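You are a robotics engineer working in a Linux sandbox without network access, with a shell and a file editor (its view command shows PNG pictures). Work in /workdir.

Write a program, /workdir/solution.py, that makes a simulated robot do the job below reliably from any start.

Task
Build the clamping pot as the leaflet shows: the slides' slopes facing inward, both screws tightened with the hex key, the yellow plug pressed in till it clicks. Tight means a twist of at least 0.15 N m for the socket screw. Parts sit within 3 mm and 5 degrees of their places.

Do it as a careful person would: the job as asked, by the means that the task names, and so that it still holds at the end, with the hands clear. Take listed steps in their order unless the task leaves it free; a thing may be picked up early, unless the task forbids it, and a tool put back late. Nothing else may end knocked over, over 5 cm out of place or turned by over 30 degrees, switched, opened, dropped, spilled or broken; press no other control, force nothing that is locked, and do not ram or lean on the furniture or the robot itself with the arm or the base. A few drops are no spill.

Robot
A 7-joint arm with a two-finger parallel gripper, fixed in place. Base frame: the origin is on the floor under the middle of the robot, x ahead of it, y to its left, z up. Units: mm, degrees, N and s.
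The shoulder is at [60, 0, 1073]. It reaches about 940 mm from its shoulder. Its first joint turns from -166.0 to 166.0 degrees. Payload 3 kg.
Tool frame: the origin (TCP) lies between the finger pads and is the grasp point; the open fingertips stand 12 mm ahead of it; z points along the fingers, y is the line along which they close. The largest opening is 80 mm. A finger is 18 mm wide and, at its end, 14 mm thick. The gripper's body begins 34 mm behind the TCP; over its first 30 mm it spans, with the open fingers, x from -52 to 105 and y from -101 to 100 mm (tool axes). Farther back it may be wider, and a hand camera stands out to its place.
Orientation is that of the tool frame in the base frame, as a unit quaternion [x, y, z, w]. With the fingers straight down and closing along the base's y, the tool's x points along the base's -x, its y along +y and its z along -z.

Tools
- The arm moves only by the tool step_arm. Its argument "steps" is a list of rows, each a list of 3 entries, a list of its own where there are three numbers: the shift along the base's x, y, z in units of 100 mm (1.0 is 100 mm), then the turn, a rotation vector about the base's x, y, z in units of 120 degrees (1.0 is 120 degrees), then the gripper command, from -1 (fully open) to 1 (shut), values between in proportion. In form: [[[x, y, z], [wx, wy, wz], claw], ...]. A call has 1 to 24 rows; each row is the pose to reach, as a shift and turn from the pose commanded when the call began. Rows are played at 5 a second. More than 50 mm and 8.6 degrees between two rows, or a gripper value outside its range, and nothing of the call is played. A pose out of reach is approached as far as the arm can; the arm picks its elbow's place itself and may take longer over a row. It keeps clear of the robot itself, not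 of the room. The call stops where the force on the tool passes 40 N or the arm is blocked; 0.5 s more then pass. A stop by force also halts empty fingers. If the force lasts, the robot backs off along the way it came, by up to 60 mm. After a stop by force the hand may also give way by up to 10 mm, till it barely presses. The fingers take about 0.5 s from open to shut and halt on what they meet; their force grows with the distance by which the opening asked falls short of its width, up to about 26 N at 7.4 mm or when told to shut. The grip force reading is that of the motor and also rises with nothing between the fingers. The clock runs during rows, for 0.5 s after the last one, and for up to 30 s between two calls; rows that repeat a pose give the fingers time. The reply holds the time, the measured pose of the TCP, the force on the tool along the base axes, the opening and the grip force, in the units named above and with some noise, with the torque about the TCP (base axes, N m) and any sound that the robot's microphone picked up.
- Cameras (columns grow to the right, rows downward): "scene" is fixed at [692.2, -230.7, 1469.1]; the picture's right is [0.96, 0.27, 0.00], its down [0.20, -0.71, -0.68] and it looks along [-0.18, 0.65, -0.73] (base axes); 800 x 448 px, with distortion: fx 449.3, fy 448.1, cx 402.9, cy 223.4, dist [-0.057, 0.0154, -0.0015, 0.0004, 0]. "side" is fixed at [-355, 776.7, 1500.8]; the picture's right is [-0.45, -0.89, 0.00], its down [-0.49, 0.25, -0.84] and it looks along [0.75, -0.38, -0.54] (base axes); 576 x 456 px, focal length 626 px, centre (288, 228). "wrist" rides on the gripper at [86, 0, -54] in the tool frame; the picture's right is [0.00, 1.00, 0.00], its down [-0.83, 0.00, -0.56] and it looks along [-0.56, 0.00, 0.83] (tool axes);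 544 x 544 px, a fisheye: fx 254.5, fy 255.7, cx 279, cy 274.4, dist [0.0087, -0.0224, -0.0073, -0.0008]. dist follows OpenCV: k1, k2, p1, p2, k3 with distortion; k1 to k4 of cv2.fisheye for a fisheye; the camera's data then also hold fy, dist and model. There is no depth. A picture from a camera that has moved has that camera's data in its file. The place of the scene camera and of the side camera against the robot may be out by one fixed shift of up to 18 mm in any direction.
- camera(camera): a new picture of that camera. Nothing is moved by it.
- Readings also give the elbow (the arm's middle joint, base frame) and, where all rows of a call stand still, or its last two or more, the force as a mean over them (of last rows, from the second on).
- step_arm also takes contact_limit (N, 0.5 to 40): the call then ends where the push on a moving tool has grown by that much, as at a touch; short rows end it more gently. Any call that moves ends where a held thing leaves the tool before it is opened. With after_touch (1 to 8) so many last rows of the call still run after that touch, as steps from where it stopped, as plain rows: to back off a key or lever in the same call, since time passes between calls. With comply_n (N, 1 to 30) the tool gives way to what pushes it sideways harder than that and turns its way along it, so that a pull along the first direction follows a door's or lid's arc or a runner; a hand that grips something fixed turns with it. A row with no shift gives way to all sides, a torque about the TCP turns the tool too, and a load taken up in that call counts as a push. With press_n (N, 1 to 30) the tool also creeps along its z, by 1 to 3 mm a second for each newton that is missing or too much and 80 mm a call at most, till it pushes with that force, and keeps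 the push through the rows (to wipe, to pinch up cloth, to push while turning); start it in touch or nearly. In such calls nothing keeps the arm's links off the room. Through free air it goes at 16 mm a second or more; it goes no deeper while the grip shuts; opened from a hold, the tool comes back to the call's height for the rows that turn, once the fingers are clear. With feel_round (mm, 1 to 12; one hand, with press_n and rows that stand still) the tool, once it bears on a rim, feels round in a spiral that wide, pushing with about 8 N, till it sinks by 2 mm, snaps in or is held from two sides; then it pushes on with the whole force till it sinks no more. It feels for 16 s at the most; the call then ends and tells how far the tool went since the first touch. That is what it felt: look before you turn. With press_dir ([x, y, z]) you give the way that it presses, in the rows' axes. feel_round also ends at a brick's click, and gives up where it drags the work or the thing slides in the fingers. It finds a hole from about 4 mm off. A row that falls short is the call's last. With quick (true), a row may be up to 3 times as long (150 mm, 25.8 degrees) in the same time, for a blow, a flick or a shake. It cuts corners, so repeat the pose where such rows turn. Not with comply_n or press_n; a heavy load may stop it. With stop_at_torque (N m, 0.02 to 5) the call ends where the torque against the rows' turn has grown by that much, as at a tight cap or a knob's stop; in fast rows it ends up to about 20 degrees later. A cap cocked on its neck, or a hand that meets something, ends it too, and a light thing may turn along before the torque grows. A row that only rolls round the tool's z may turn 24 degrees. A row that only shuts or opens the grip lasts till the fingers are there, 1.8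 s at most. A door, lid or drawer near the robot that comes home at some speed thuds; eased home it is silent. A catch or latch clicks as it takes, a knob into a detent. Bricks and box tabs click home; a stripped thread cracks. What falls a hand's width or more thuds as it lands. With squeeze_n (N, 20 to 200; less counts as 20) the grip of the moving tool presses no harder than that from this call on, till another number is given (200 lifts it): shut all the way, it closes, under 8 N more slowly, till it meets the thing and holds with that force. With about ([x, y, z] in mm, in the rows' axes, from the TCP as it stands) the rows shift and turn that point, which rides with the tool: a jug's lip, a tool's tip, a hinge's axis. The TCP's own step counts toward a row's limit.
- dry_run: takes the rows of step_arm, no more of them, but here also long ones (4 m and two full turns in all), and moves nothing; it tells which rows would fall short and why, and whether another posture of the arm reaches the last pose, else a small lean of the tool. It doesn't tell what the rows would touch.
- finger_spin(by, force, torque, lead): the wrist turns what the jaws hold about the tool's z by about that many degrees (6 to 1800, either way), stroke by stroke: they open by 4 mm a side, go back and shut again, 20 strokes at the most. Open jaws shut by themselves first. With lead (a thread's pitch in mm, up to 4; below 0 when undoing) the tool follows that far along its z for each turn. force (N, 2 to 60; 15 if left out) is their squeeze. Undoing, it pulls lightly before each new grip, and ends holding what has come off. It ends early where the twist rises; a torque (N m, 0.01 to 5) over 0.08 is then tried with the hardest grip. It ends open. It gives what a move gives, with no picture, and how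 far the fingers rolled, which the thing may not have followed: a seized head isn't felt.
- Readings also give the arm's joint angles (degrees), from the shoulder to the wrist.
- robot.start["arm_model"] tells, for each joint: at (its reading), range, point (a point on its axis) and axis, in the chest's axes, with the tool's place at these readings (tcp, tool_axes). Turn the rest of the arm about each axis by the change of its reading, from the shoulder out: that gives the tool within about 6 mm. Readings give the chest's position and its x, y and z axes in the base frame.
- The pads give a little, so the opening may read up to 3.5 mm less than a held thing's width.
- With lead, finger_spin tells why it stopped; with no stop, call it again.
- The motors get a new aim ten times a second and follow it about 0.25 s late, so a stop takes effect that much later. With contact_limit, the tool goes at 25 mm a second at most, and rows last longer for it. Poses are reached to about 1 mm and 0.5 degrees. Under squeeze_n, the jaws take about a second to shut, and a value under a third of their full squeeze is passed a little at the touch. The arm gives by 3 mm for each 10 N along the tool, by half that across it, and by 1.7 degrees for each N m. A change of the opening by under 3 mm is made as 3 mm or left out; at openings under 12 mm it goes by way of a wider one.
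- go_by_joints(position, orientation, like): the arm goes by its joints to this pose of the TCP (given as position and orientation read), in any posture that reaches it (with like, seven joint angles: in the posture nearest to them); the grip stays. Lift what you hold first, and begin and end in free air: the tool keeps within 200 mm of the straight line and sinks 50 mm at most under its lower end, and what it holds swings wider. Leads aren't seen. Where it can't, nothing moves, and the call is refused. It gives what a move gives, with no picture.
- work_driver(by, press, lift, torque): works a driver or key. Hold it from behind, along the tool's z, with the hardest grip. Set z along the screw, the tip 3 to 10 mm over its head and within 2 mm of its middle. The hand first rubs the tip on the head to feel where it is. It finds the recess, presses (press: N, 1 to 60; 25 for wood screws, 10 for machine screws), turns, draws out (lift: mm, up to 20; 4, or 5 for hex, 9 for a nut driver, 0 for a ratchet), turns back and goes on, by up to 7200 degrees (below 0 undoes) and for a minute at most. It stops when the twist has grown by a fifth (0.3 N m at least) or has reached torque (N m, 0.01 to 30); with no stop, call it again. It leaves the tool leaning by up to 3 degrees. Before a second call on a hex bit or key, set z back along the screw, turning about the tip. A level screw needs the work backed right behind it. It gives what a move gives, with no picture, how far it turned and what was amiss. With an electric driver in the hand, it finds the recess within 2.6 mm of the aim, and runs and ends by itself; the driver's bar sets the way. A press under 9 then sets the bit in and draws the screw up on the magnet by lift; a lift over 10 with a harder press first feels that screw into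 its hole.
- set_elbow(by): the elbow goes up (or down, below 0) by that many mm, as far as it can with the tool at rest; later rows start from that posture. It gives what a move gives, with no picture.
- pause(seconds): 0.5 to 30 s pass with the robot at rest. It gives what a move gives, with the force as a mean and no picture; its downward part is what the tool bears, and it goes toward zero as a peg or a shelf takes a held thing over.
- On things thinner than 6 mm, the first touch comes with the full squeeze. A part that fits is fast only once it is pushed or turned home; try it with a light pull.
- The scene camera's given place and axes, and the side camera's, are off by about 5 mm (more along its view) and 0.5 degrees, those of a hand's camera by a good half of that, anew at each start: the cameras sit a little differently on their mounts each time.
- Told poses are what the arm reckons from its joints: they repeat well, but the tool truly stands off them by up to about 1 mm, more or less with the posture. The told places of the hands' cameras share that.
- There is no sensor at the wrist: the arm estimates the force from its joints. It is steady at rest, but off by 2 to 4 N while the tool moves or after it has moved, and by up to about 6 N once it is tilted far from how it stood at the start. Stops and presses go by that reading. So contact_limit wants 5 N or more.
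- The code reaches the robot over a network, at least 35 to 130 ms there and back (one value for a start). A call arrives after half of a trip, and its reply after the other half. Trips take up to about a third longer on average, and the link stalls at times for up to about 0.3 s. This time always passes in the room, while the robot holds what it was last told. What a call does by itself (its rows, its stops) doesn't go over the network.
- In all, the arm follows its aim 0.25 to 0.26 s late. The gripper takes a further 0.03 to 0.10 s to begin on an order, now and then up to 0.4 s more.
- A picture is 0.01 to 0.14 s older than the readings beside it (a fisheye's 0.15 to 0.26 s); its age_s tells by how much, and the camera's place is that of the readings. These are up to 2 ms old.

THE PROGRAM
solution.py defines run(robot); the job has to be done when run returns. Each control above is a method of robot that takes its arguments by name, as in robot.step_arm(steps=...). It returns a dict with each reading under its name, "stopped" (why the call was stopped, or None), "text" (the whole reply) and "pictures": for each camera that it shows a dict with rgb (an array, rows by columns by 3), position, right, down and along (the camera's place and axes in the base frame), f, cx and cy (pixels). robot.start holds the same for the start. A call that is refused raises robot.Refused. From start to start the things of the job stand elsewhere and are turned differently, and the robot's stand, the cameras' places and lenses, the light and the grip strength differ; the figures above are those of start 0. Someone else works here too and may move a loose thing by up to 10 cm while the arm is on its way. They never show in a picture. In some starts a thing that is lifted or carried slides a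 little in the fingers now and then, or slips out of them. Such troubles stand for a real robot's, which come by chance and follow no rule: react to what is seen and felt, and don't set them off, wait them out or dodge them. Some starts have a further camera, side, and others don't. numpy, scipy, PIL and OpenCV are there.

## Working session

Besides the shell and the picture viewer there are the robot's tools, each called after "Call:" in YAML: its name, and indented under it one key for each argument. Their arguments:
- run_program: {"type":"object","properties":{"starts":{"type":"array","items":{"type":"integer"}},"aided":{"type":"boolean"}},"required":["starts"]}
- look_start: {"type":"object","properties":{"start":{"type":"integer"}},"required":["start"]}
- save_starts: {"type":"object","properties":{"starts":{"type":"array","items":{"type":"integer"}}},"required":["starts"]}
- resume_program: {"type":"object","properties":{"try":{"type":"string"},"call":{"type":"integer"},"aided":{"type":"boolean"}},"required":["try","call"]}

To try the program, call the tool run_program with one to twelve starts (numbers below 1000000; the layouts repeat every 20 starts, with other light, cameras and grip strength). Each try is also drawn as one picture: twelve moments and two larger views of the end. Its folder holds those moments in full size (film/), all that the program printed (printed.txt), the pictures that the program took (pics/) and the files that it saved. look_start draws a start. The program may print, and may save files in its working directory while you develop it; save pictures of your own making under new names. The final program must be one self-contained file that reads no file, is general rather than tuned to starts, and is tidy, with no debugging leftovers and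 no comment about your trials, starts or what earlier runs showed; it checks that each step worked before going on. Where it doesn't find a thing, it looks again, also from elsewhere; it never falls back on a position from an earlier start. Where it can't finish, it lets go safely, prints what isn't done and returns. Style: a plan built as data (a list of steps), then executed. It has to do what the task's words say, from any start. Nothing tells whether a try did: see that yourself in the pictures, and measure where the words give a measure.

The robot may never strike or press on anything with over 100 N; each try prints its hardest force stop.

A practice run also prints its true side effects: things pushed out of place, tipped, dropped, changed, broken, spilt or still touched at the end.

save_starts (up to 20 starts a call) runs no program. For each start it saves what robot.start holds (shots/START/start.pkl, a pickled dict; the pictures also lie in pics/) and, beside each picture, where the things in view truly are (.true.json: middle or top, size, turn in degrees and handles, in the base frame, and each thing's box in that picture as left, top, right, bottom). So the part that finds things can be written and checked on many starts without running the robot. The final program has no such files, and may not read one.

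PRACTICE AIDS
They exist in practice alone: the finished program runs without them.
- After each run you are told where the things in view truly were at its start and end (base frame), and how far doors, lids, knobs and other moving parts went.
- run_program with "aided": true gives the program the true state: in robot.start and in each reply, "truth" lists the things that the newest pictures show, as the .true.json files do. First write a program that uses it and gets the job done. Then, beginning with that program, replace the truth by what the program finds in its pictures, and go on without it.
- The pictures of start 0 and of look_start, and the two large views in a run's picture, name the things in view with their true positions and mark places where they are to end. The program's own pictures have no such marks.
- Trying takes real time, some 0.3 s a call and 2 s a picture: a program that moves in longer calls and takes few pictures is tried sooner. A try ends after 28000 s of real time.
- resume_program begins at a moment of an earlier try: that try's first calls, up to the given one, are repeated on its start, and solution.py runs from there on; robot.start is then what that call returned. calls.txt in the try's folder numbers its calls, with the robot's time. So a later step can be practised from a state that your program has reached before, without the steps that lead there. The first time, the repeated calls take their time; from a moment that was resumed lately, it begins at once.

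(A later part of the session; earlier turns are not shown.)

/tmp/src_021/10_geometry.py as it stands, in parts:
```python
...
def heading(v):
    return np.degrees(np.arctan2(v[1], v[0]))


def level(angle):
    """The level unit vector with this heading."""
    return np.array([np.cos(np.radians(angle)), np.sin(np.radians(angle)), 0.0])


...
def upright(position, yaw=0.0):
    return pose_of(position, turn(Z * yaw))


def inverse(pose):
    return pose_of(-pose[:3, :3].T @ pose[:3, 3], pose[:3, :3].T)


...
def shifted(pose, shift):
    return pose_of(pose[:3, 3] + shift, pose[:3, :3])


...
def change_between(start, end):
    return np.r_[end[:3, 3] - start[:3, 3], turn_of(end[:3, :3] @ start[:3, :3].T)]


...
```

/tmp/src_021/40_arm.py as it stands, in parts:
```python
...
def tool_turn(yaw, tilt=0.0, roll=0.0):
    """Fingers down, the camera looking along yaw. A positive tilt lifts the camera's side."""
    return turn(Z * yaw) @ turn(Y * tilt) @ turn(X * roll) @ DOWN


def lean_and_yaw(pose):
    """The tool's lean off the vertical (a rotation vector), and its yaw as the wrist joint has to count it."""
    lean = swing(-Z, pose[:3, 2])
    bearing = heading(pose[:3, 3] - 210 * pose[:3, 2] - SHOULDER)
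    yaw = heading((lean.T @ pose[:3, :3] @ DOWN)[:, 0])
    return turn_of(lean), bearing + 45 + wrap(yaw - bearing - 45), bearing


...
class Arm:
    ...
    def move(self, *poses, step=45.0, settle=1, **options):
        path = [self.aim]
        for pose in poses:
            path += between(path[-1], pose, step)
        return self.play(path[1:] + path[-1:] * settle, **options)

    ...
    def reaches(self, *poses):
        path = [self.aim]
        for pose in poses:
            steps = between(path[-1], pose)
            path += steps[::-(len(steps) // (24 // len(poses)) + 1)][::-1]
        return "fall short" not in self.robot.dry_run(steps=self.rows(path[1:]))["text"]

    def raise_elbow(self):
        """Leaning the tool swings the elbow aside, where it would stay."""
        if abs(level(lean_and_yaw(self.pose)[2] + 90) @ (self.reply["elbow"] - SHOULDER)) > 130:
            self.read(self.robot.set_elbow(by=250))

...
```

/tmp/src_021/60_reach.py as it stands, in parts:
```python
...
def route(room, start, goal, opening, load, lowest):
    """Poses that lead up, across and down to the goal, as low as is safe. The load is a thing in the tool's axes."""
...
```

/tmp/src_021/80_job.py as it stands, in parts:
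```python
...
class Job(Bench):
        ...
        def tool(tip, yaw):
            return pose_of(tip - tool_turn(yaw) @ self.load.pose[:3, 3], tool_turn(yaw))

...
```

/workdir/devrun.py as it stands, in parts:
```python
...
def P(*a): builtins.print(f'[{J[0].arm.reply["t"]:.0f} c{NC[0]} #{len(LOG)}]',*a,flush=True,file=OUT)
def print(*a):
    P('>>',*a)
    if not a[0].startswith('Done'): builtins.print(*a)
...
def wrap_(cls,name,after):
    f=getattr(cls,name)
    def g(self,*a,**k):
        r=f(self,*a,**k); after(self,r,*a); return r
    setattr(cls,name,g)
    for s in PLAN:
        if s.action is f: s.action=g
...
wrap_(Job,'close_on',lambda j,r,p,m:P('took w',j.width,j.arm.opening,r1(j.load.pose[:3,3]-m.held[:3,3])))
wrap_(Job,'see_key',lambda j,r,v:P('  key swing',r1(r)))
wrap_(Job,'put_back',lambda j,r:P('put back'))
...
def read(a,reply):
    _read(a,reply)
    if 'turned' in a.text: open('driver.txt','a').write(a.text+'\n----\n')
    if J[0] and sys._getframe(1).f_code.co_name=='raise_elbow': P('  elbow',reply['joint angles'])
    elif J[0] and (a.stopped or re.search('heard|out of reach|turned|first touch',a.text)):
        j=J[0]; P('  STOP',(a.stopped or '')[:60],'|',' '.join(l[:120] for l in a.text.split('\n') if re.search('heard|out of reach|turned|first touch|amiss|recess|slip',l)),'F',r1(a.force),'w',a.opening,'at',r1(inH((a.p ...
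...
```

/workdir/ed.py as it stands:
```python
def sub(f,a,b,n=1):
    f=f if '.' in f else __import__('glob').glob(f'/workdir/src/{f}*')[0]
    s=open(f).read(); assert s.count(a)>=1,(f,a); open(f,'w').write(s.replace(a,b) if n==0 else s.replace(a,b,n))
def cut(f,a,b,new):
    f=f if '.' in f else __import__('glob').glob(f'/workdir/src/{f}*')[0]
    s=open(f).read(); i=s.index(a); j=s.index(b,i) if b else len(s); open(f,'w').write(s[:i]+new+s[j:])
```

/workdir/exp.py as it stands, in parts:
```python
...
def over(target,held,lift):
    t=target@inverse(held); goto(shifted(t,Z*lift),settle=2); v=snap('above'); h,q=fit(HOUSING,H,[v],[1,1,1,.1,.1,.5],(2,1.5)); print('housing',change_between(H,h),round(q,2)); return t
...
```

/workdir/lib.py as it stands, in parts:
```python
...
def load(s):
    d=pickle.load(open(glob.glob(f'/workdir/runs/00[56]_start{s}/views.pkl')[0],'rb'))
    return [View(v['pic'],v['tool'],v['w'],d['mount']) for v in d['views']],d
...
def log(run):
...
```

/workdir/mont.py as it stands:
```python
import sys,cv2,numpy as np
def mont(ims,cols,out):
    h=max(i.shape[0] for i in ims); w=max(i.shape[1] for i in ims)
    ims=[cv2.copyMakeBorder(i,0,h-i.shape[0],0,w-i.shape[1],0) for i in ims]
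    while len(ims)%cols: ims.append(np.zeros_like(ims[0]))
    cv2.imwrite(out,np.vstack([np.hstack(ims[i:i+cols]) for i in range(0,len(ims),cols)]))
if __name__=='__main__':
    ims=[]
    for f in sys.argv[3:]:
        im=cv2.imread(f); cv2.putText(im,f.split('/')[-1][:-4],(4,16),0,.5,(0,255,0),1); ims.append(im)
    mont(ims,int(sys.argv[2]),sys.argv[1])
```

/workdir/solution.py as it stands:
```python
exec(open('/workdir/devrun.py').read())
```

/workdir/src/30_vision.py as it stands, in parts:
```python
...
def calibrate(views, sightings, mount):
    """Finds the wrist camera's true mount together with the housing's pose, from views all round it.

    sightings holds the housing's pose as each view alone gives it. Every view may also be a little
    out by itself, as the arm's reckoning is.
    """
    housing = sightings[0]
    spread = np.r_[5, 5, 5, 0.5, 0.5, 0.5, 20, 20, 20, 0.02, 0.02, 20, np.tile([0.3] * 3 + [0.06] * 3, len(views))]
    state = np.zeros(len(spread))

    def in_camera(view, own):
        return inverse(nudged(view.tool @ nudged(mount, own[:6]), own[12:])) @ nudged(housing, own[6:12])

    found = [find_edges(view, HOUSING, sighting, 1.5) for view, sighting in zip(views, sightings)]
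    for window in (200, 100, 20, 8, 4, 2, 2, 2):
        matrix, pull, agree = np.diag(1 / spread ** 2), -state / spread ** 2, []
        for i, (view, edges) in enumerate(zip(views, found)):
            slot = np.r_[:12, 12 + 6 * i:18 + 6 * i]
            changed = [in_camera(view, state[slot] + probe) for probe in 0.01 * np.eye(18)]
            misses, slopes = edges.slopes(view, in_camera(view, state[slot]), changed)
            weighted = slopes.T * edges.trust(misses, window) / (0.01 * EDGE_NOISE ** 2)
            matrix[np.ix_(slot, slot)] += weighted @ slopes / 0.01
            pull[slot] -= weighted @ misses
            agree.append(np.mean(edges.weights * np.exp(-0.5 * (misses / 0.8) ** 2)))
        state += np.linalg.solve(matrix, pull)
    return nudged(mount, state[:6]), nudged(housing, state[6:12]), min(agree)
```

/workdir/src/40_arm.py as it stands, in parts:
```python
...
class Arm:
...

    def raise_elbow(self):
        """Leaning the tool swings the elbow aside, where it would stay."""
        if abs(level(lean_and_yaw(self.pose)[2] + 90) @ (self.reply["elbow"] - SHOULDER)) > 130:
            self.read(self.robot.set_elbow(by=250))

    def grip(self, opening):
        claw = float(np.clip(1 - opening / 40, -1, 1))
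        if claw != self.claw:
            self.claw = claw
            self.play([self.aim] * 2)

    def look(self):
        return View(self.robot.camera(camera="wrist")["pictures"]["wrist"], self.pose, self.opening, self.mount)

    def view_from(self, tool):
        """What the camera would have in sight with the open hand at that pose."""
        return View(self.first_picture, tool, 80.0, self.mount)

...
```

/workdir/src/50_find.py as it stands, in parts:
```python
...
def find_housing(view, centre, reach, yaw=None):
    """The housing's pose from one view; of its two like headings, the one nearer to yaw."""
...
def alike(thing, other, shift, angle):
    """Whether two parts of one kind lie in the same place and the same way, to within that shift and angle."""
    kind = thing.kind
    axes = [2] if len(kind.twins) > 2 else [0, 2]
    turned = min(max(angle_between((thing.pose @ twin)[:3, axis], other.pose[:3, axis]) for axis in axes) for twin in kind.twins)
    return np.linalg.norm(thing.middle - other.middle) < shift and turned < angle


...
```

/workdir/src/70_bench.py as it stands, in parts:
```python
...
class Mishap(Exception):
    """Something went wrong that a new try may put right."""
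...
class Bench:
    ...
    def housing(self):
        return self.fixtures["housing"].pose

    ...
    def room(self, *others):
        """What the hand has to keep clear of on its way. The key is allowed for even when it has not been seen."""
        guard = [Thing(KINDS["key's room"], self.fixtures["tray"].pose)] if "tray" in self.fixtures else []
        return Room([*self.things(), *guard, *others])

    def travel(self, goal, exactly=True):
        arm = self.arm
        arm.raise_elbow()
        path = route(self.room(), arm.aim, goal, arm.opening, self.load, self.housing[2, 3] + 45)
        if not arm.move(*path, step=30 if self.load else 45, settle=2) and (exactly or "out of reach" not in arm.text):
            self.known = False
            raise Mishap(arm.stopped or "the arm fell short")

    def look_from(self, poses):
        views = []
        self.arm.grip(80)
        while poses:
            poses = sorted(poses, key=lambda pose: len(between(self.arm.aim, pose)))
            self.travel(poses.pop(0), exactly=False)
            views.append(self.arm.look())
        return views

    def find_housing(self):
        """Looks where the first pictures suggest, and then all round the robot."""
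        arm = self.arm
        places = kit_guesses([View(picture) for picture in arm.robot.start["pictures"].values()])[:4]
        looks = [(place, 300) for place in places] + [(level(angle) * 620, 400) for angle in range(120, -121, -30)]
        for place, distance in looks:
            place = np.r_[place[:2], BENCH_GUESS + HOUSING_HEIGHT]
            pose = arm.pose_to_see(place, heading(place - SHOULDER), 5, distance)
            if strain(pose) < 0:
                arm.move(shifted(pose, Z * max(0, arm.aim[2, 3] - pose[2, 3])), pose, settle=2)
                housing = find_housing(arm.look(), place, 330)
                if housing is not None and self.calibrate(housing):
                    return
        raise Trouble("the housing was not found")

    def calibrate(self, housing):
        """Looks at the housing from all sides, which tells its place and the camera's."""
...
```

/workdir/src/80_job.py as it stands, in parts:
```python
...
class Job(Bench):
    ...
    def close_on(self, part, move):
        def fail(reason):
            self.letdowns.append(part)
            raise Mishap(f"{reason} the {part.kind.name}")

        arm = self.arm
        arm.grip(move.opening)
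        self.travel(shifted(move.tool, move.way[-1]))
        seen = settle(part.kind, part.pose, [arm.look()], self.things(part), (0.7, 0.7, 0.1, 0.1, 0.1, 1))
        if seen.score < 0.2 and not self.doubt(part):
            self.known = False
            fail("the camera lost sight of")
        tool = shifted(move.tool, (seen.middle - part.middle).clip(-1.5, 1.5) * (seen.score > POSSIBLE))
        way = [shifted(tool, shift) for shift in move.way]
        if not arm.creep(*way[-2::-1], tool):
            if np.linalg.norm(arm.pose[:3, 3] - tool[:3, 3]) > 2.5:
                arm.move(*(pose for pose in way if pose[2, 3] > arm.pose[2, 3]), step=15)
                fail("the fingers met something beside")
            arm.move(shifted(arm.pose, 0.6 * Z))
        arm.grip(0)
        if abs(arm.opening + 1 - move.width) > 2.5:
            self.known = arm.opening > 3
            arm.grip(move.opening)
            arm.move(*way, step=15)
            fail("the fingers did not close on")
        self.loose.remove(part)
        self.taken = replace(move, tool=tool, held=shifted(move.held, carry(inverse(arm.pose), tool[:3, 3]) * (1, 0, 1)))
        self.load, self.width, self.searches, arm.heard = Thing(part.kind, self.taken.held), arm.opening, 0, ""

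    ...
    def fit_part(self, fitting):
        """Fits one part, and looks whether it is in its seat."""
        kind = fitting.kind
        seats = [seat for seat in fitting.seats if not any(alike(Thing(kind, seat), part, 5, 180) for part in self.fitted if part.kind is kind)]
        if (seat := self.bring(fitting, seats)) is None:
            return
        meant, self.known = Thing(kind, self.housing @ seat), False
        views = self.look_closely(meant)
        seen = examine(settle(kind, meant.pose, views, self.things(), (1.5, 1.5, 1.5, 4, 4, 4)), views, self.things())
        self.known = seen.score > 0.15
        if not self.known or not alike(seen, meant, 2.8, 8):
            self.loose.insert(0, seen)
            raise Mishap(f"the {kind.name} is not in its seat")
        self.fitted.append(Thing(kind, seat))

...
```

View /workdir/pics/a.png

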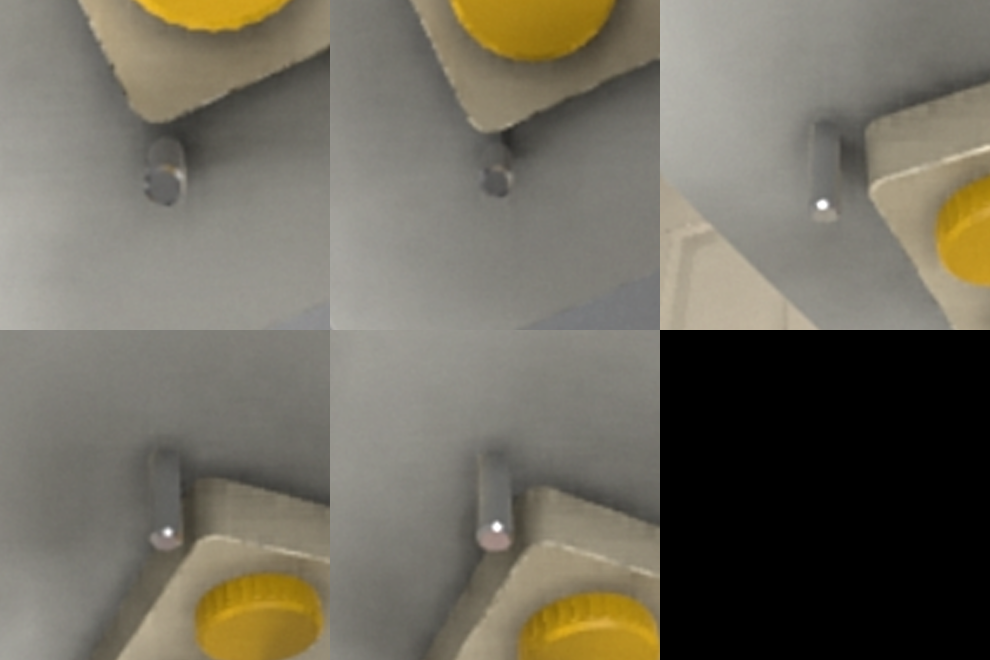

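```bash
cd /workdir; cat > t1.py <<'E'
import pickle,glob,numpy as np
for f in sorted(glob.glob('runs/02[24]_*/log.pkl')):
    d=pickle.load(open(f,'rb')); e=[v for v in d['views'] if 'tray' in v['fixtures']]
    B=e[0]['fixtures']['bench']; H=e[-1]['fixtures']['housing']
    print(f[5:17],'tilt %.2f'%np.degrees(np.arccos(B[2,2])),'z %.1f'%B[2,3],'end tilt %.2f'%np.degrees(np.arccos(H[2,2])),'tray %.1f'%e[-1]['fixtures']['tray'][2,3],'%.2f'%np.degrees(np.arccos(e[-1]['fixtures']['tray'][2,2])),'mat %.1f'%e[-1]['fixtures']['mat'][2,3])
E
python3 t1.py
```

```text
022_start76/ tilt 0.21 z 739.4 end tilt 0.21 tray 763.8 0.08 mat 751.3
022_start77/ tilt 0.25 z 739.7 end tilt 0.25 tray 764.4 0.05 mat 752.3
022_start78/ tilt 0.16 z 739.5 end tilt 0.16 tray 764.0 0.12 mat 751.7
022_start79/ tilt 0.10 z 739.3 end tilt 0.10 tray 764.1 0.03 mat 751.8
022_start80/ tilt 0.39 z 738.9 end tilt 0.39 tray 763.7 0.12 mat 750.8
022_start81/ tilt 0.32 z 738.9 end tilt 0.32 tray 763.6 0.08 mat 751.6
022_start82/ tilt 0.12 z 739.3 end tilt 0.12 tray 763.6 0.09 mat 751.6
022_start83/ tilt 0.30 z 739.5 end tilt 0.30 tray 763.9 0.02 mat 751.7
022_start84/ tilt 0.38 z 739.6 end tilt 0.38 tray 764.0 0.03 mat 751.4
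022_start85/ tilt 0.31 z 739.3 end tilt 0.31 tray 763.5 0.11 mat 751.5
022_start86/ tilt 0.26 z 739.5 end tilt 0.26 tray 763.6 0.05 mat 751.3
022_start87/ tilt 0.37 z 739.7 end tilt 0.37 tray 763.4 0.09 mat 751.7
024_start107 tilt 0.18 z 740.1 end tilt 0.18 tray 764.1 0.08 mat 752.1
024_start110 tilt 0.10 z 739.3 end tilt 0.10 tray 763.6 0.20 mat 752.4
024_start118 tilt 0.27 z 739.5 end tilt 0.27 tray 763.9 0.05 mat 751.6
024_start88/ tilt 0.41 z 740.1 end tilt 0.41 tray 764.5 0.18 mat 752.2
024_start89/ tilt 0.22 z 740.4 end tilt 0.22 tray 764.8 0.08 mat 752.5
024_start90/ tilt 0.18 z 739.3 end tilt 0.18 tray 763.9 0.09 mat 751.9
024_start91/ tilt 0.25 z 739.4 end tilt 0.25 tray 763.6 0.07 mat 751.6
024_start92/ tilt 0.22 z 739.2 end tilt 0.22 tray 763.7 0.07 mat 751.6
024_start93/ tilt 0.06 z 739.2 end tilt 0.06 tray 764.1 0.12 mat 751.7
024_start94/ tilt 0.24 z 740.0 end tilt 0.24 tray 764.4 0.06 mat 752.1
024_start95/ tilt 0.12 z 740.2 end tilt 0.12 tray 764.6 0.14 mat 751.7
024_start98/ tilt 0.09 z 740.0 end tilt 0.09 tray 764.5 0.02 mat 752.3
```

```bash
cd /workdir; python3 - <<'E'
from ed import *
sub('30',"    housing = sightings[0]\n","    housing = upright(sightings[0][:3, 3], heading(sightings[0][:, 0]))\n")
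E
cat > t1.py <<'E'
exec(open('lib.py').read())
from multiprocessing import Pool
def one(f):
    V=log(f.split('/')[1]); ids=[i for i in range(12) if 'calibrate' in V.raw[i]['tag']]
    vs=[V[i] for i in ids]; old=inverse(vs[0].tool)@vs[0].pose; H0=V.raw[ids[-1]+1]['fixtures']['housing']
    told=inverse(vs[0].tool)@vs[0].told
    for v in vs: v.pose=v.tool@told
    S=[(v,find_housing(v,H0[:3,3],80,heading(H0[:,0]))) for v in vs]; S=[p for p in S if p[1] is not None]
    m,H,a=calibrate(*zip(*S),told)
    t=[x for x in V.raw[ids[0]]['truth'] if 'housing' in x['name']]
    return f[5:17],change_between(old,m).round(2),(H-H0)[:3,3].round(2),round(a,2),(H0[:2,3]-t[0]['centre'][:2]).round(1) if t else 0,(H[:2,3]-t[0]['centre'][:2]).round(1) if t else 0,round(H[2,3],1)
with Pool(6) as p:
    for r in p.map(one,sorted(glob.glob('runs/02[4]_*/log.pkl'))): print(*r)
E
nproc; python3 t1.py
```

```text
2
024_start107 [ 0.02  0.08  0.06 -0.09 -0.01  0.19] [ 0.02  0.01 -0.04] 0.79 [ 0.6 -0.1] [ 0.7 -0.1] 784.5
024_start110 [ 0.02  0.07  0.01 -0.05 -0.01  0.1 ] [0.   0.01 0.01] 0.87 [ 0.  -0.5] [ 0.  -0.5] 783.8
024_start118 [ 0.37 -0.19  0.14 -0.02 -0.14 -0.07] [-0.   -0.    0.11] 0.84 [ 0.5 -0.3] [ 0.5 -0.3] 784.1
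024_start88/ [ 0.25  0.29  0.18 -0.22 -0.09  0.48] [-0.01 -0.02 -0.01] 0.84 [0.3 0.3] [0.3 0.2] 784.6
024_start89/ [ 0.32 -0.13  0.1   0.02 -0.11 -0.1 ] [-0.01 -0.01  0.11] 0.87 [0.  0.5] [-0.   0.5] 785.0
024_start90/ [ 0.03  0.04 -0.   -0.09 -0.01  0.15] [-0.01  0.01  0.02] 0.86 [ 0.1 -0.3] [ 0.  -0.3] 783.8
024_start91/ [ 0.21  0.12  0.1  -0.09 -0.08  0.2 ] [-0.   -0.01  0.04] 0.83 [0.1 0.2] [0.1 0.2] 783.9
024_start92/ [ 0.23 -0.15  0.11  0.07 -0.09 -0.17] [ 0.01 -0.01  0.05] 0.87 [-1.   0.9] [-1.   0.9] 783.7
024_start93/ [ 0.1   0.04  0.03  0.   -0.04  0.02] [-0.   -0.    0.02] 0.85 [-0.3  0.2] [-0.4  0.2] 783.8
024_start94/ [-0.02  0.08 -0.01 -0.14  0.    0.24] [0.   0.02 0.01] 0.84 [-0.2 -0.3] [-0.2 -0.3] 784.5
024_start95/ [ 0.17  0.08  0.06 -0.02 -0.07  0.07] [0.01 0.   0.06] 0.86 [-0.1  0.4] [-0.1  0.4] 784.7
024_start98/ [-0.08 -0.05 -0.06  0.04  0.03 -0.08] [-0. -0.  0.] 0.86 [ 0.3 -0.2] [ 0.3 -0.2] 784.5
```

```bash
cd /workdir; python3 - <<'E'
from ed import *
cut('40','    def raise_elbow','    def grip','''    def tidy_posture(self):
        """Leaning the tool can flip the wrist over or swing the elbow aside, and so they would stay."""
        lean, _, bearing = lean_and_yaw(self.pose)
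        if abs(self.reply["joint angles"][4]) > 110 and np.linalg.norm(lean) < 30:
            self.move(shifted(self.aim, Z * (SHOULDER[2] - self.aim[2, 3])))
            self.read(self.robot.go_by_joints(
                position=(SHOULDER + 450 * level(bearing)).tolist(),
                orientation=Rotation.from_matrix(tool_turn(bearing)).as_quat().tolist(),
                like=[float(bearing), -15, 0, 135, 0, 60, 0]))
            self.aim, self.adrift = self.pose, True
        elif abs(level(bearing + 90) @ (self.reply["elbow"] - SHOULDER)) > 130:
            self.read(self.robot.set_elbow(by=250))

''')
sub('70','arm.raise_elbow()','arm.tidy_posture()')
sub('devrun.py',"=='raise_elbow'","=='tidy_posture'")
sub('80','not alike(seen, meant, 2.8, 8)','not alike(seen, meant, 4.5, 14)')
sub('devrun.py',"wrap_(Job,'see_key'","""_grip=Arm.grip
def grip(a,o):
    _grip(a,o)
    if o==0: P('  closed to',a.opening)
Arm.grip=grip
wrap_(Job,'see_key'""")
E
echo '{"run":"024_start110","view":139,"code":"j.load=None; j.fitted.append(Thing(KINDS[\"screw\"],SCREWS_IN.seats[0])); j.known=True; j.searches=0; j.arm.claw=0.5"}' > resume.json; cat solution.py
```

```text
exec(open('/workdir/devrun.py').read())
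```

Call:
resume_program:
  try: "024_start110"
  call: 485

```text
start 110: the program ran to its end; ended at 1580 s after 169 calls; force stops 0; side effects: none; picture: runs/025_start110/film.png
truly, at the start (base frame, mm): pot housing middle [581.0, 437.0, 762.0], turned -47.0 degrees; bronze slide middle [368.0, 559.0, 760.0], turned 80.0 degrees; die spring middle [416.0, 489.0, 760.0], turned 44.0 degrees; bronze slide middle [410.0, 547.0, 760.0], turned 134.0 degrees; die spring middle [451.0, 525.0, 760.0], turned 44.0 degrees; bronze slide middle [446.0, 647.0, 760.0], turned 171.0 degrees; die spring middle [486.0, 560.0, 760.0], turned 44.0 degrees; bronze slide middle [386.0, 619.0, 751.0], turned 174.0 degrees; die spring middle [522.0, 595.0, 760.0], turned 44.0 degrees; centre bush middle [665.0, 275.0, 779.0], turned -33.0 degrees; pot cover middle [752.0, 326.0, 780.0], turned -33.0 degrees; dowel pin middle [610.0, 203.0, 761.0], turned -33.0 degrees; dowel pin middle [643.0, 181.0, 761.0], turned -33.0 degrees; socket screw middle [552.0, 216.0, 745.0], turned -83.0 degrees; socket screw middle [835.0, 228.0, 745.0], turned -49.0 degrees; chip plug middle [695.0, 147.0, 766.0], turned -33.0 degrees
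truly, at the end (base frame, mm): pot housing middle [581.0, 437.0, 762.0], turned -47.0 degrees; bronze slide middle [598.0, 418.0, 785.0], turned -47.0 degrees; die spring middle [546.0, 405.0, 785.0], turned -47.0 degrees; bronze slide middle [563.0, 456.0, 785.0], turned 133.0 degrees; die spring middle [616.0, 469.0, 785.0], turned -47.0 degrees; bronze slide middle [600.0, 454.0, 785.0], turned 43.0 degrees; die spring middle [613.0, 402.0, 785.0], turned 42.0 degrees; bronze slide middle [562.0, 419.0, 785.0], turned -137.0 degrees; die spring middle [549.0, 472.0, 785.0], turned 43.0 degrees; centre bush middle [581.0, 437.0, 787.0], turned 43.0 degrees; pot cover middle [581.0, 437.0, 800.0], turned -47.0 degrees; dowel pin middle [627.0, 435.0, 787.0], turned -15.0 degrees; dowel pin middle [535.0, 439.0, 787.0], turned -15.0 degrees; socket screw middle [583.0, 483.0, 794.0], turned 43.0 degrees; socket screw middle [579.0, 391.0, 794.0], turned 135.0 degrees; chip plug middle [581.0, 437.0, 818.0], turned 0.0 degrees
Mishap: no key could be taken.
```

```bash
cd /workdir; rm resume.json; cut -c1-200 runs/025_start110/dev.txt | head -60
```

```text
[907 c3 #0]   STOP  | out of reach, approached as far as the arm can: row 5 (row 5: joint 6, 7 at its end (1 is at the shoulder); short by 7.0 F [0.5, -0.6, 0.7] w 80.0 at [82.6, -43.7, 111.7]
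[908 c5 #1]   STOP  | out of reach, approached as far as the arm can: row 2 (row 2: joint 6, 7 at its end (1 is at the shoulder); short by 6.0 F [0.1, 0.8, 0.9] w 80.0 at [86.8, -45.2, 110.7]
[910 c7 #2]   STOP  | out of reach, approached as far as the arm can: row 2 (row 2: joint 6, 7 at its end (1 is at the shoulder); short by 5.0 F [0.8, 0.4, 0.7] w 80.0 at [89.5, -46.8, 110.8]
[910 c8 #3] confirm key [723.9, 192.6, 836.4] 0 0.00 [0.0, 0.0, 0.0] lean 1 None
[910 c8 #3] >> Mishap: no key could be taken.
[912 c9 #3] >> Done: free the hand.
[915 c10 #3]   STOP  | out of reach, approached as far as the arm can: row 2 (row 2: joint 6, 7 at its end (1 is at the shoulder); short by 6.0 F [0.2, -0.6, 0.1] w 80.0 at [89.4, -48.2, 119.8]
[916 c12 #4]   STOP  | out of reach, approached as far as the arm can: row 3 (row 3: joint 6, 7 at its end (1 is at the shoulder); short by 10. F [-0.8, 0.2, 0.1] w 80.0 at [94.7, -43.7, 119.5]
[920 c14 #5]   STOP  | out of reach, approached as far as the arm can: row 18 (row 18: joint 5, 6 at its end (1 is at the shoulder); short by 4 F [0.3, -0.4, -0.3] w 80.0 at [30.9, -54.7, 126.3]
[921 c16 #6]   STOP  | out of reach, approached as far as the arm can: row 1 (row 1: joint 5, 6 at its end (1 is at the shoulder); short by 32. F [0.1, 0.1, -0.4] w 80.0 at [30.3, -56.0, 135.3]
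[926 c17 #6]   elbow [32.7, -16.9, 1.1, 136.7, 0.3, 59.9, -0.4]
[988 c53 #23] confirm key [726.2, 192.8, 837.2] 0 0.72 [-2.0, 0.3, -0.3] lean 1 None
[988 c53 #23] survey 6 plu0:77 key0:72
[988 c53 #23] >> Done: find the parts.
[990 c54 #23]   elbow [40.2, 38.0, -23.7, 91.9, -0.6, 53.6, 95.2]
[997 c60 #26] confirm key [724.2, 193.1, 836.9] 0 0.72 [-0.1, 0.1, -0.1] lean 0 None
[997 c61 #26] move 0/0 -> 0/0 w 18.5 40 cost 0.0  ways 1
[1003 c64 #27]    close_on key 0.62 [0.8, -0.8, 0.0] [-0.0, -0.0, 0.0] False
[1012 c67 #27]   closed to 17.6
[1012 c67 #27] took w 17.6 17.6 [0.2, 0.0, -1.0]
[1018 c70 #28]   key swing -1.0
[1018 c70 #28]    see 0.89 [0.1, 0.2, 0.4, -0.0, 0.0, -0.1]
[1082 c72 #28]   STOP  | turned: 522.0 F [-0.1, 0.9, 1.0] w 17.6 at [33.6, -33.7, 31.3]
[1089 c75 #29]   key swing -0.8
[1089 c75 #29]    see 0.91 [0.0, 0.2, 0.3, -0.0, -0.0, 0.1]
[1148 c77 #29]   STOP  | turned: 261.0 F [0.8, -0.3, 0.0] w 17.6 at [32.1, -33.9, 30.3]
[1154 c80 #30]   key swing -0.6
[1154 c80 #30]    see 0.89 [0.1, -0.1, 0.4, 0.0, -0.0, -0.1]
[1211 c82 #30]   STOP  | turned: 342.0 F [1.1, -0.4, 0.8] w 17.6 at [32.1, -33.4, 28.4]
[1218 c85 #31]   key swing -0.4
[1218 c85 #31]    see 0.87 [0.1, 0.4, 0.6, 0.0, -0.0, 0.0]
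[1251 c87 #31]   STOP the twist has grown | turned: 20.0 F [-0.1, -1.5, 0.2] w 17.6 at [32.3, -32.5, 21.1]
[1256 c90 #32]   key swing -0.6
[1256 c90 #32]    see 0.87 [0.1, 0.1, 0.5, 0.0, -0.0, -0.1]
[1323 c92 #32]   STOP  | turned: 382.0 F [-0.8, -1.2, 0.5] w 17.6 at [-32.0, 31.5, 35.0]
[1328 c95 #33]   key swing -0.2
[1328 c95 #33]    see 0.88 [-0.0, 0.5, 0.6, 0.0, 0.0, 0.0]
[1382 c97 #33]   STOP  | turned: 252.0 F [0.3, 0.8, -1.3] w 17.6 at [-32.0, 32.6, 29.4]
[1388 c100 #34]   key swing -0.0
[1388 c100 #34]    see 0.88 [0.5, 0.3, 0.5, -0.0, -0.0, 0.1]
[1451 c102 #34]   STOP the twist has grown | turned: 714.0 F [-1.1, -0.5, 0.1] w 17.6 at [-31.9, 33.2, 21.2]
[1454 c103 #34] >> Done: tighten both screws with the hex key.
[1457 c105 #35]   key swing -0.0
[1462 c107 #36]    see 0.94 [-1.1, 0.0, -0.1, 0.0, 0.1, 0.6]
[1470 c110 #36] let go at [276.4, -61.2, -37.6] F [-1.9, -0.4, 0.6] w 17.6
[1472 c112 #36] put back
[1472 c112 #36] >> Done: put the key back.
[1487 c118 #38] confirm plug [695.4, 147.8, 766.1] 0 0.83 [0.3, 0.3, -0.2] lean 1 None
[1487 c119 #38] move -21/-0 -> -20/-0 w 38 50.0 cost 1.8  ways 1
[1496 c122 #39]    close_on plug 0.80 [1.7, -0.3, -0.5] [0.0, 0.0, 0.0] False
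[1502 c124 #39]   closed to 36.3
[1502 c124 #39] took w 36.3 36.3 [0.2, 0.0, -0.3]
[1508 c127 #40]    see 0.76 [-0.1, 0.3, 0.3, 0.1, -0.0, -0.3]
[1511 c129 #40] let go at [-0.1, -0.2, 27.5] F [-0.5, -0.2, 1.4] w 36.3
[1524 c138 #43]    fit_part plug 0.80 [-0.1, 0.7, -1.3] [-0.0, -0.0, 3.0] None
[1524 c138 #43] >> Done: put the plug into the cover.
[1535 c142 #43]   STOP  | heard: snap F [-6.7, -7.3, 25.4] w 15.6 at [-0.1, 0.5, 56.1]
[1536 c143 #43] >> Done: press the plug in till it clicks.
[1547 c150 #46] confirm key [724.8, 192.5, 837.6] 0 0.85 [0.3, -0.3, -1.1] lean 1 None
[1547 c151 #46] move 0/0 -> 0/0 w 18.5 40 cost 0.0  ways 1
```

```bash
cd /workdir; python3 - <<'E'
from ed import *
cut('40','    def tidy_posture','    def grip','''    def raise_elbow(self):
        """Leaning the tool swings the elbow aside, where it would stay."""
        if abs(level(lean_and_yaw(self.pose)[2] + 90) @ (self.reply["elbow"] - SHOULDER)) > 130:
            self.read(self.robot.set_elbow(by=250))

    def unwind(self):
        """Rises into the open and takes up a plain posture, as the wrist may have flipped over."""
        for _ in range(12):
            if self.move(shifted(self.aim, Z * (SHOULDER[2] - self.aim[2, 3]))):
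                break
        bearing = float(heading(self.pose[:3, 3] - SHOULDER))
        self.read(self.robot.go_by_joints(position=(SHOULDER + 450 * level(bearing)).tolist(),
                                          orientation=Rotation.from_matrix(tool_turn(bearing)).as_quat().tolist(),
                                          like=[bearing, -15, 0, 135, 0, 60, 0]))
        self.aim, self.adrift = self.pose, True

''')
cut('70','    def travel','    def look_from','''    def travel(self, goal, exactly=True):
        def path():
            return route(self.room(), arm.aim, goal, arm.opening, self.load, self.housing[2, 3] + 45)

        arm = self.arm
        arm.raise_elbow()
        if not arm.reaches(*(poses := path())):
            arm.unwind()
            poses = path()
        if not arm.move(*poses, step=30 if self.load else 45, settle=2) and (exactly or "out of reach" not in arm.text):
            self.known = False
            raise Mishap(arm.stopped or "the arm fell short")

''')
sub('devrun.py',"=='tidy_posture'"," in ('unwind','raise_elbow')")
sub('devrun.py',"P('  elbow',","P('  ',sys._getframe(1).f_code.co_name,")
E
echo '{"run":"024_start110","view":139,"code":"j.load=None; j.fitted.append(Thing(KINDS[\"screw\"],SCREWS_IN.seats[0])); j.known=True; j.searches=0; j.arm.claw=0.5; PLAN[8:]=[Step(\"t\",lambda j:(j.look_closely(j.built()[-1]),j.choose(KINDS[\"key\"],j.key_moves),setattr(j,\"clicked\",True)),lambda j:j.clicked,2)]"}' > resume.json
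```

```text
(no output)
```

Call:
resume_program:
  try: "024_start110"
  call: 485

```text
start 110: the program ran to its end; ended at 932 s after 24 calls; force stops 0; side effects: none; picture: runs/026_start110/film.png
truly, at the start (base frame, mm): pot housing middle [581.0, 437.0, 762.0], turned -47.0 degrees; bronze slide middle [368.0, 559.0, 760.0], turned 80.0 degrees; die spring middle [416.0, 489.0, 760.0], turned 44.0 degrees; bronze slide middle [410.0, 547.0, 760.0], turned 134.0 degrees; die spring middle [451.0, 525.0, 760.0], turned 44.0 degrees; bronze slide middle [446.0, 647.0, 760.0], turned 171.0 degrees; die spring middle [486.0, 560.0, 760.0], turned 44.0 degrees; bronze slide middle [386.0, 619.0, 751.0], turned 174.0 degrees; die spring middle [522.0, 595.0, 760.0], turned 44.0 degrees; centre bush middle [665.0, 275.0, 779.0], turned -33.0 degrees; pot cover middle [752.0, 326.0, 780.0], turned -33.0 degrees; dowel pin middle [610.0, 203.0, 761.0], turned -33.0 degrees; dowel pin middle [643.0, 181.0, 761.0], turned -33.0 degrees; socket screw middle [552.0, 216.0, 745.0], turned -83.0 degrees; socket screw middle [835.0, 228.0, 745.0], turned -49.0 degrees; chip plug middle [695.0, 147.0, 766.0], turned -33.0 degrees
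truly, at the end (base frame, mm): pot housing middle [581.0, 437.0, 762.0], turned -47.0 degrees; centre bush middle [581.0, 437.0, 787.0], turned 43.0 degrees; pot cover middle [581.0, 437.0, 800.0], turned -47.0 degrees; socket screw middle [583.0, 482.0, 800.0], turned 148.0 degrees; socket screw middle [579.0, 391.0, 800.0], turned -125.0 degrees; chip plug middle [695.0, 147.0, 766.0], turned -33.0 degrees; orange hex key middle [725.0, 193.0, 799.0], turned 57.0 degrees; cover board middle [714.0, 269.0, 764.0], turned -33.0 degrees; clamping pot leaflet middle [740.0, 624.0, 873.0], turned -45.0 degrees
```

```bash
cd /workdir; rm resume.json; cut -c1-200 runs/026_start110/dev.txt | head -30; cat runs/026_start110/calls.txt | tail -26 | tr '\n' ';'
```

```text
[912 c5 #0]    unwind [35.8, -16.9, 0.7, 136.6, 0.3, 60.1, -0.3]
[930 c22 #6] confirm key [723.9, 192.6, 836.4] 0 0.70 [0.4, 0.5, 0.3] lean 1 None
[930 c23 #6] move 0/0 -> 0/0 w 18.5 40 cost 0.0  ways 1
[930 c23 #6] >> Done: t.
[932 c24 #6] END cpu 2 wall 24
484 902.9 s step_arm;485 904.2 s step_arm;486 904.3 s camera;487 905.7 s step_arm;488 905.8 s dry_run;489 907.9 s step_arm;490 912.5 s go_by_joints;491 915.3 s step_arm;492 915.3 s camera;493 915.4 s dry_run;494 919.2 s step_arm;495 919.2 s camera;496 919.3 s dry_run;497 921.3 s step_arm;498 921.3 s camera;499 921.5 s dry_run;500 924.0 s step_arm;501 924.1 s camera;502 924.1 s dry_run;503 926.5 s step_arm;504 926.6 s camera;505 926.6 s dry_run;506 929.6 s step_arm;507 929.7 s camera;508 930.5 s dry_run;509 931.7 s step_arm;
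```

```bash
cd /workdir; grep -n "confirm screw\|survey\|Mishap" runs/024_start98/dev.txt | sed -n 1,40p | cut -c1-170; echo;  grep -n "confirm screw\|survey\|Mishap" runs/024_start92/dev.txt | sed -n 1,40p | cut -c1-170
```

```text
1:[73 c41 #20] survey 6 cov0:68 key0:67 plu0:83 bus0:59 sli0:77 sli0:73 sli0:68 sli0:67 spr0:72 spr0:71 spr0:68 spr0:67 scr0:72 scr0:65 pin0:73 pin0:59
113:[723 c395 #121] confirm screw [803.4, 284.6, 745.1] 0 0.67 [-0.0, -0.4, -0.1] lean 82 [-0.4, -0.3, -0.0]
118:[779 c415 #125] confirm screw [478.8, 365.3, 745.6] 0 0.91 [-0.9, 1.5, -0.7] lean 83 [0.2, 0.3, 0.1]
126:[829 c440 #132] confirm screw [650.2, 399.1, 745.6] 0 0.41 [0.8, -0.1, -0.6] lean 83 [-0.0, -0.0, 0.0]
129:[857 c445 #133] >> Mishap: the camera lost sight of the screw.
132:[950 c495 #156] confirm screw [507.3, 436.9, 756.6] 0 0.46 [49.4, 44.5, 59.4] lean 110 [-7.7, 49.6, -16.0]
133:[950 c495 #156] survey 6 key0:68 plu0:81 scr0:46
135:[960 c501 #159] confirm screw [556.7, 481.4, 816.0] 0 0.05 [2.3, 0.5, -0.1] lean 110 [-9.9, 49.1, -15.9]
136:[960 c501 #159] >> Mishap: no screw could be taken.
138:[1067 c553 #183] confirm screw [541.7, 417.8, 757.1] 0 0.23 [-3.9, -2.1, 1.0] lean 81 [113.2, -16.7, -13.1]
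139:[1090 c561 #186] confirm screw [576.6, 553.5, 757.1] 0 0.29 [21.9, -9.9, 0.4] lean 82 [-49.5, -12.5, 42.5]
140:[1102 c567 #189] confirm screw [650.6, 399.0, 745.3] 0 0.38 [-0.0, 0.3, -0.4] lean 83 [0.4, -0.2, 0.1]
141:[1102 c567 #189] survey 6 key0:69 plu0:81 scr0:29
143:[1109 c571 #191] confirm screw [598.5, 543.5, 757.5] 0 0.13 [3.3, 0.5, 0.2] lean 82 [-52.8, -13.0, 42.3]
144:[1109 c571 #191] >> Mishap: no screw could be taken.
146:[1224 c630 #219] confirm screw [589.9, 549.0, 757.6] 0 0.27 [-1.1, 1.3, 0.0] lean 83 [-39.9, -19.3, 42.4]
147:[1235 c636 #222] confirm screw [650.5, 399.0, 745.4] 0 0.40 [0.3, 0.2, -0.3] lean 83 [0.2, -0.2, -0.0]
148:[1235 c636 #222] survey 6 key0:71 plu0:70 scr0:40
150:[1246 c642 #225] confirm screw [650.8, 399.2, 745.0] 0 0.31 [-0.2, -0.1, -0.0] lean 82 [0.5, -0.2, 0.0]
155:[1310 c662 #229] confirm screw [478.8, 365.3, 745.6] 0 0.89 [0.5, 0.2, -0.5] lean 83 [-0.3, -0.5, -0.1]
172:[1390 c701 #238] >> Mishap: the key slipped out.
174:[1462 c742 #257] survey 6 key0:64 plu0:78

1:[80 c44 #21] survey 6 cov0:66 key0:73 plu0:92 bus0:58 sli5:80 sli0:76 sli0:68 sli0:67 spr0:71 spr0:70 spr0:63 spr0:61 scr2:77 scr0:70 pin0:67 pin0:52
47:[350 c189 #60] >> Mishap: the slide slipped out.
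49:[417 c226 #77] survey 6 cov0:77 key0:59 plu0:84 sli3:73 spr0:75 spr0:72 spr0:65 spr0:63 scr2:76 scr0:60 pin0:62 pin0:61
127:[852 c473 #147] confirm screw [587.2, 266.4, 744.4] 0 0.46 [0.1, 0.2, 0.3] lean 82 [0.7, -0.5, 0.3]
132:[908 c492 #151] confirm screw [407.4, 311.4, 744.8] 0 0.90 [-1.0, 1.5, -0.1] lean 83 [0.6, -0.9, 0.3]
138:[932 c502 #152] >> Mishap: stopped in row 10: the held thing left the tool; the commanded pose is now the measured one.
140:[1020 c545 #172] confirm screw [486.2, 334.2, 757.0] 0 0.23 [-9.4, 7.9, -0.2] lean 82 [22.1, -34.0, -11.8]
141:[1020 c545 #172] survey 6 key0:65 plu0:79 scr2:72
143:[1032 c551 #175] confirm screw [621.8, 194.2, 762.1] 2 0.70 [-0.4, 0.2, -0.2] lean 1 [0.6, -0.5, 1.1]
151:[1075 c572 #180] >> Mishap: no screw could be taken.
155:[1160 c615 #200] confirm screw [486.1, 333.4, 756.8] 0 0.44 [28.4, 57.2, 63.9] lean 79 [9.5, 46.3, -20.7]
156:[1160 c615 #200] survey 6 key0:63 plu0:87 scr0:44
158:[1169 c621 #203] confirm screw [514.5, 390.7, 820.7] 0 0.03 [-0.0, -0.7, -0.3] lean 80 [9.5, 47.0, -20.3]
159:[1169 c621 #203] >> Mishap: no screw could be taken.
161:[1245 c666 #225] survey 6 key0:55 plu0:78 scr0:65
163:[1271 c674 #228] confirm screw [498.8, 308.4, 744.0] 0 0.59 [-0.2, 0.7, 0.1] lean 83 [0.4, -1.1, 0.8]
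170:[1333 c695 #232] confirm screw [407.4, 311.4, 744.8] 0 0.71 [-8.1, 4.3, 0.0] lean 83 [0.7, -0.6, 0.2]
175:[1369 c714 #236] confirm screw [407.4, 311.4, 744.8] 0 0.90 [-1.0, 0.5, 0.1] lean 82 [0.6, 0.2, 0.2]
```

```bash
cd /workdir; python3 - <<'E'
from ed import *
sub('80','''            self.known = False
            fail("the camera lost sight of")''','''            fail("the camera lost sight of")''')
E
```

```text
(no output)
```

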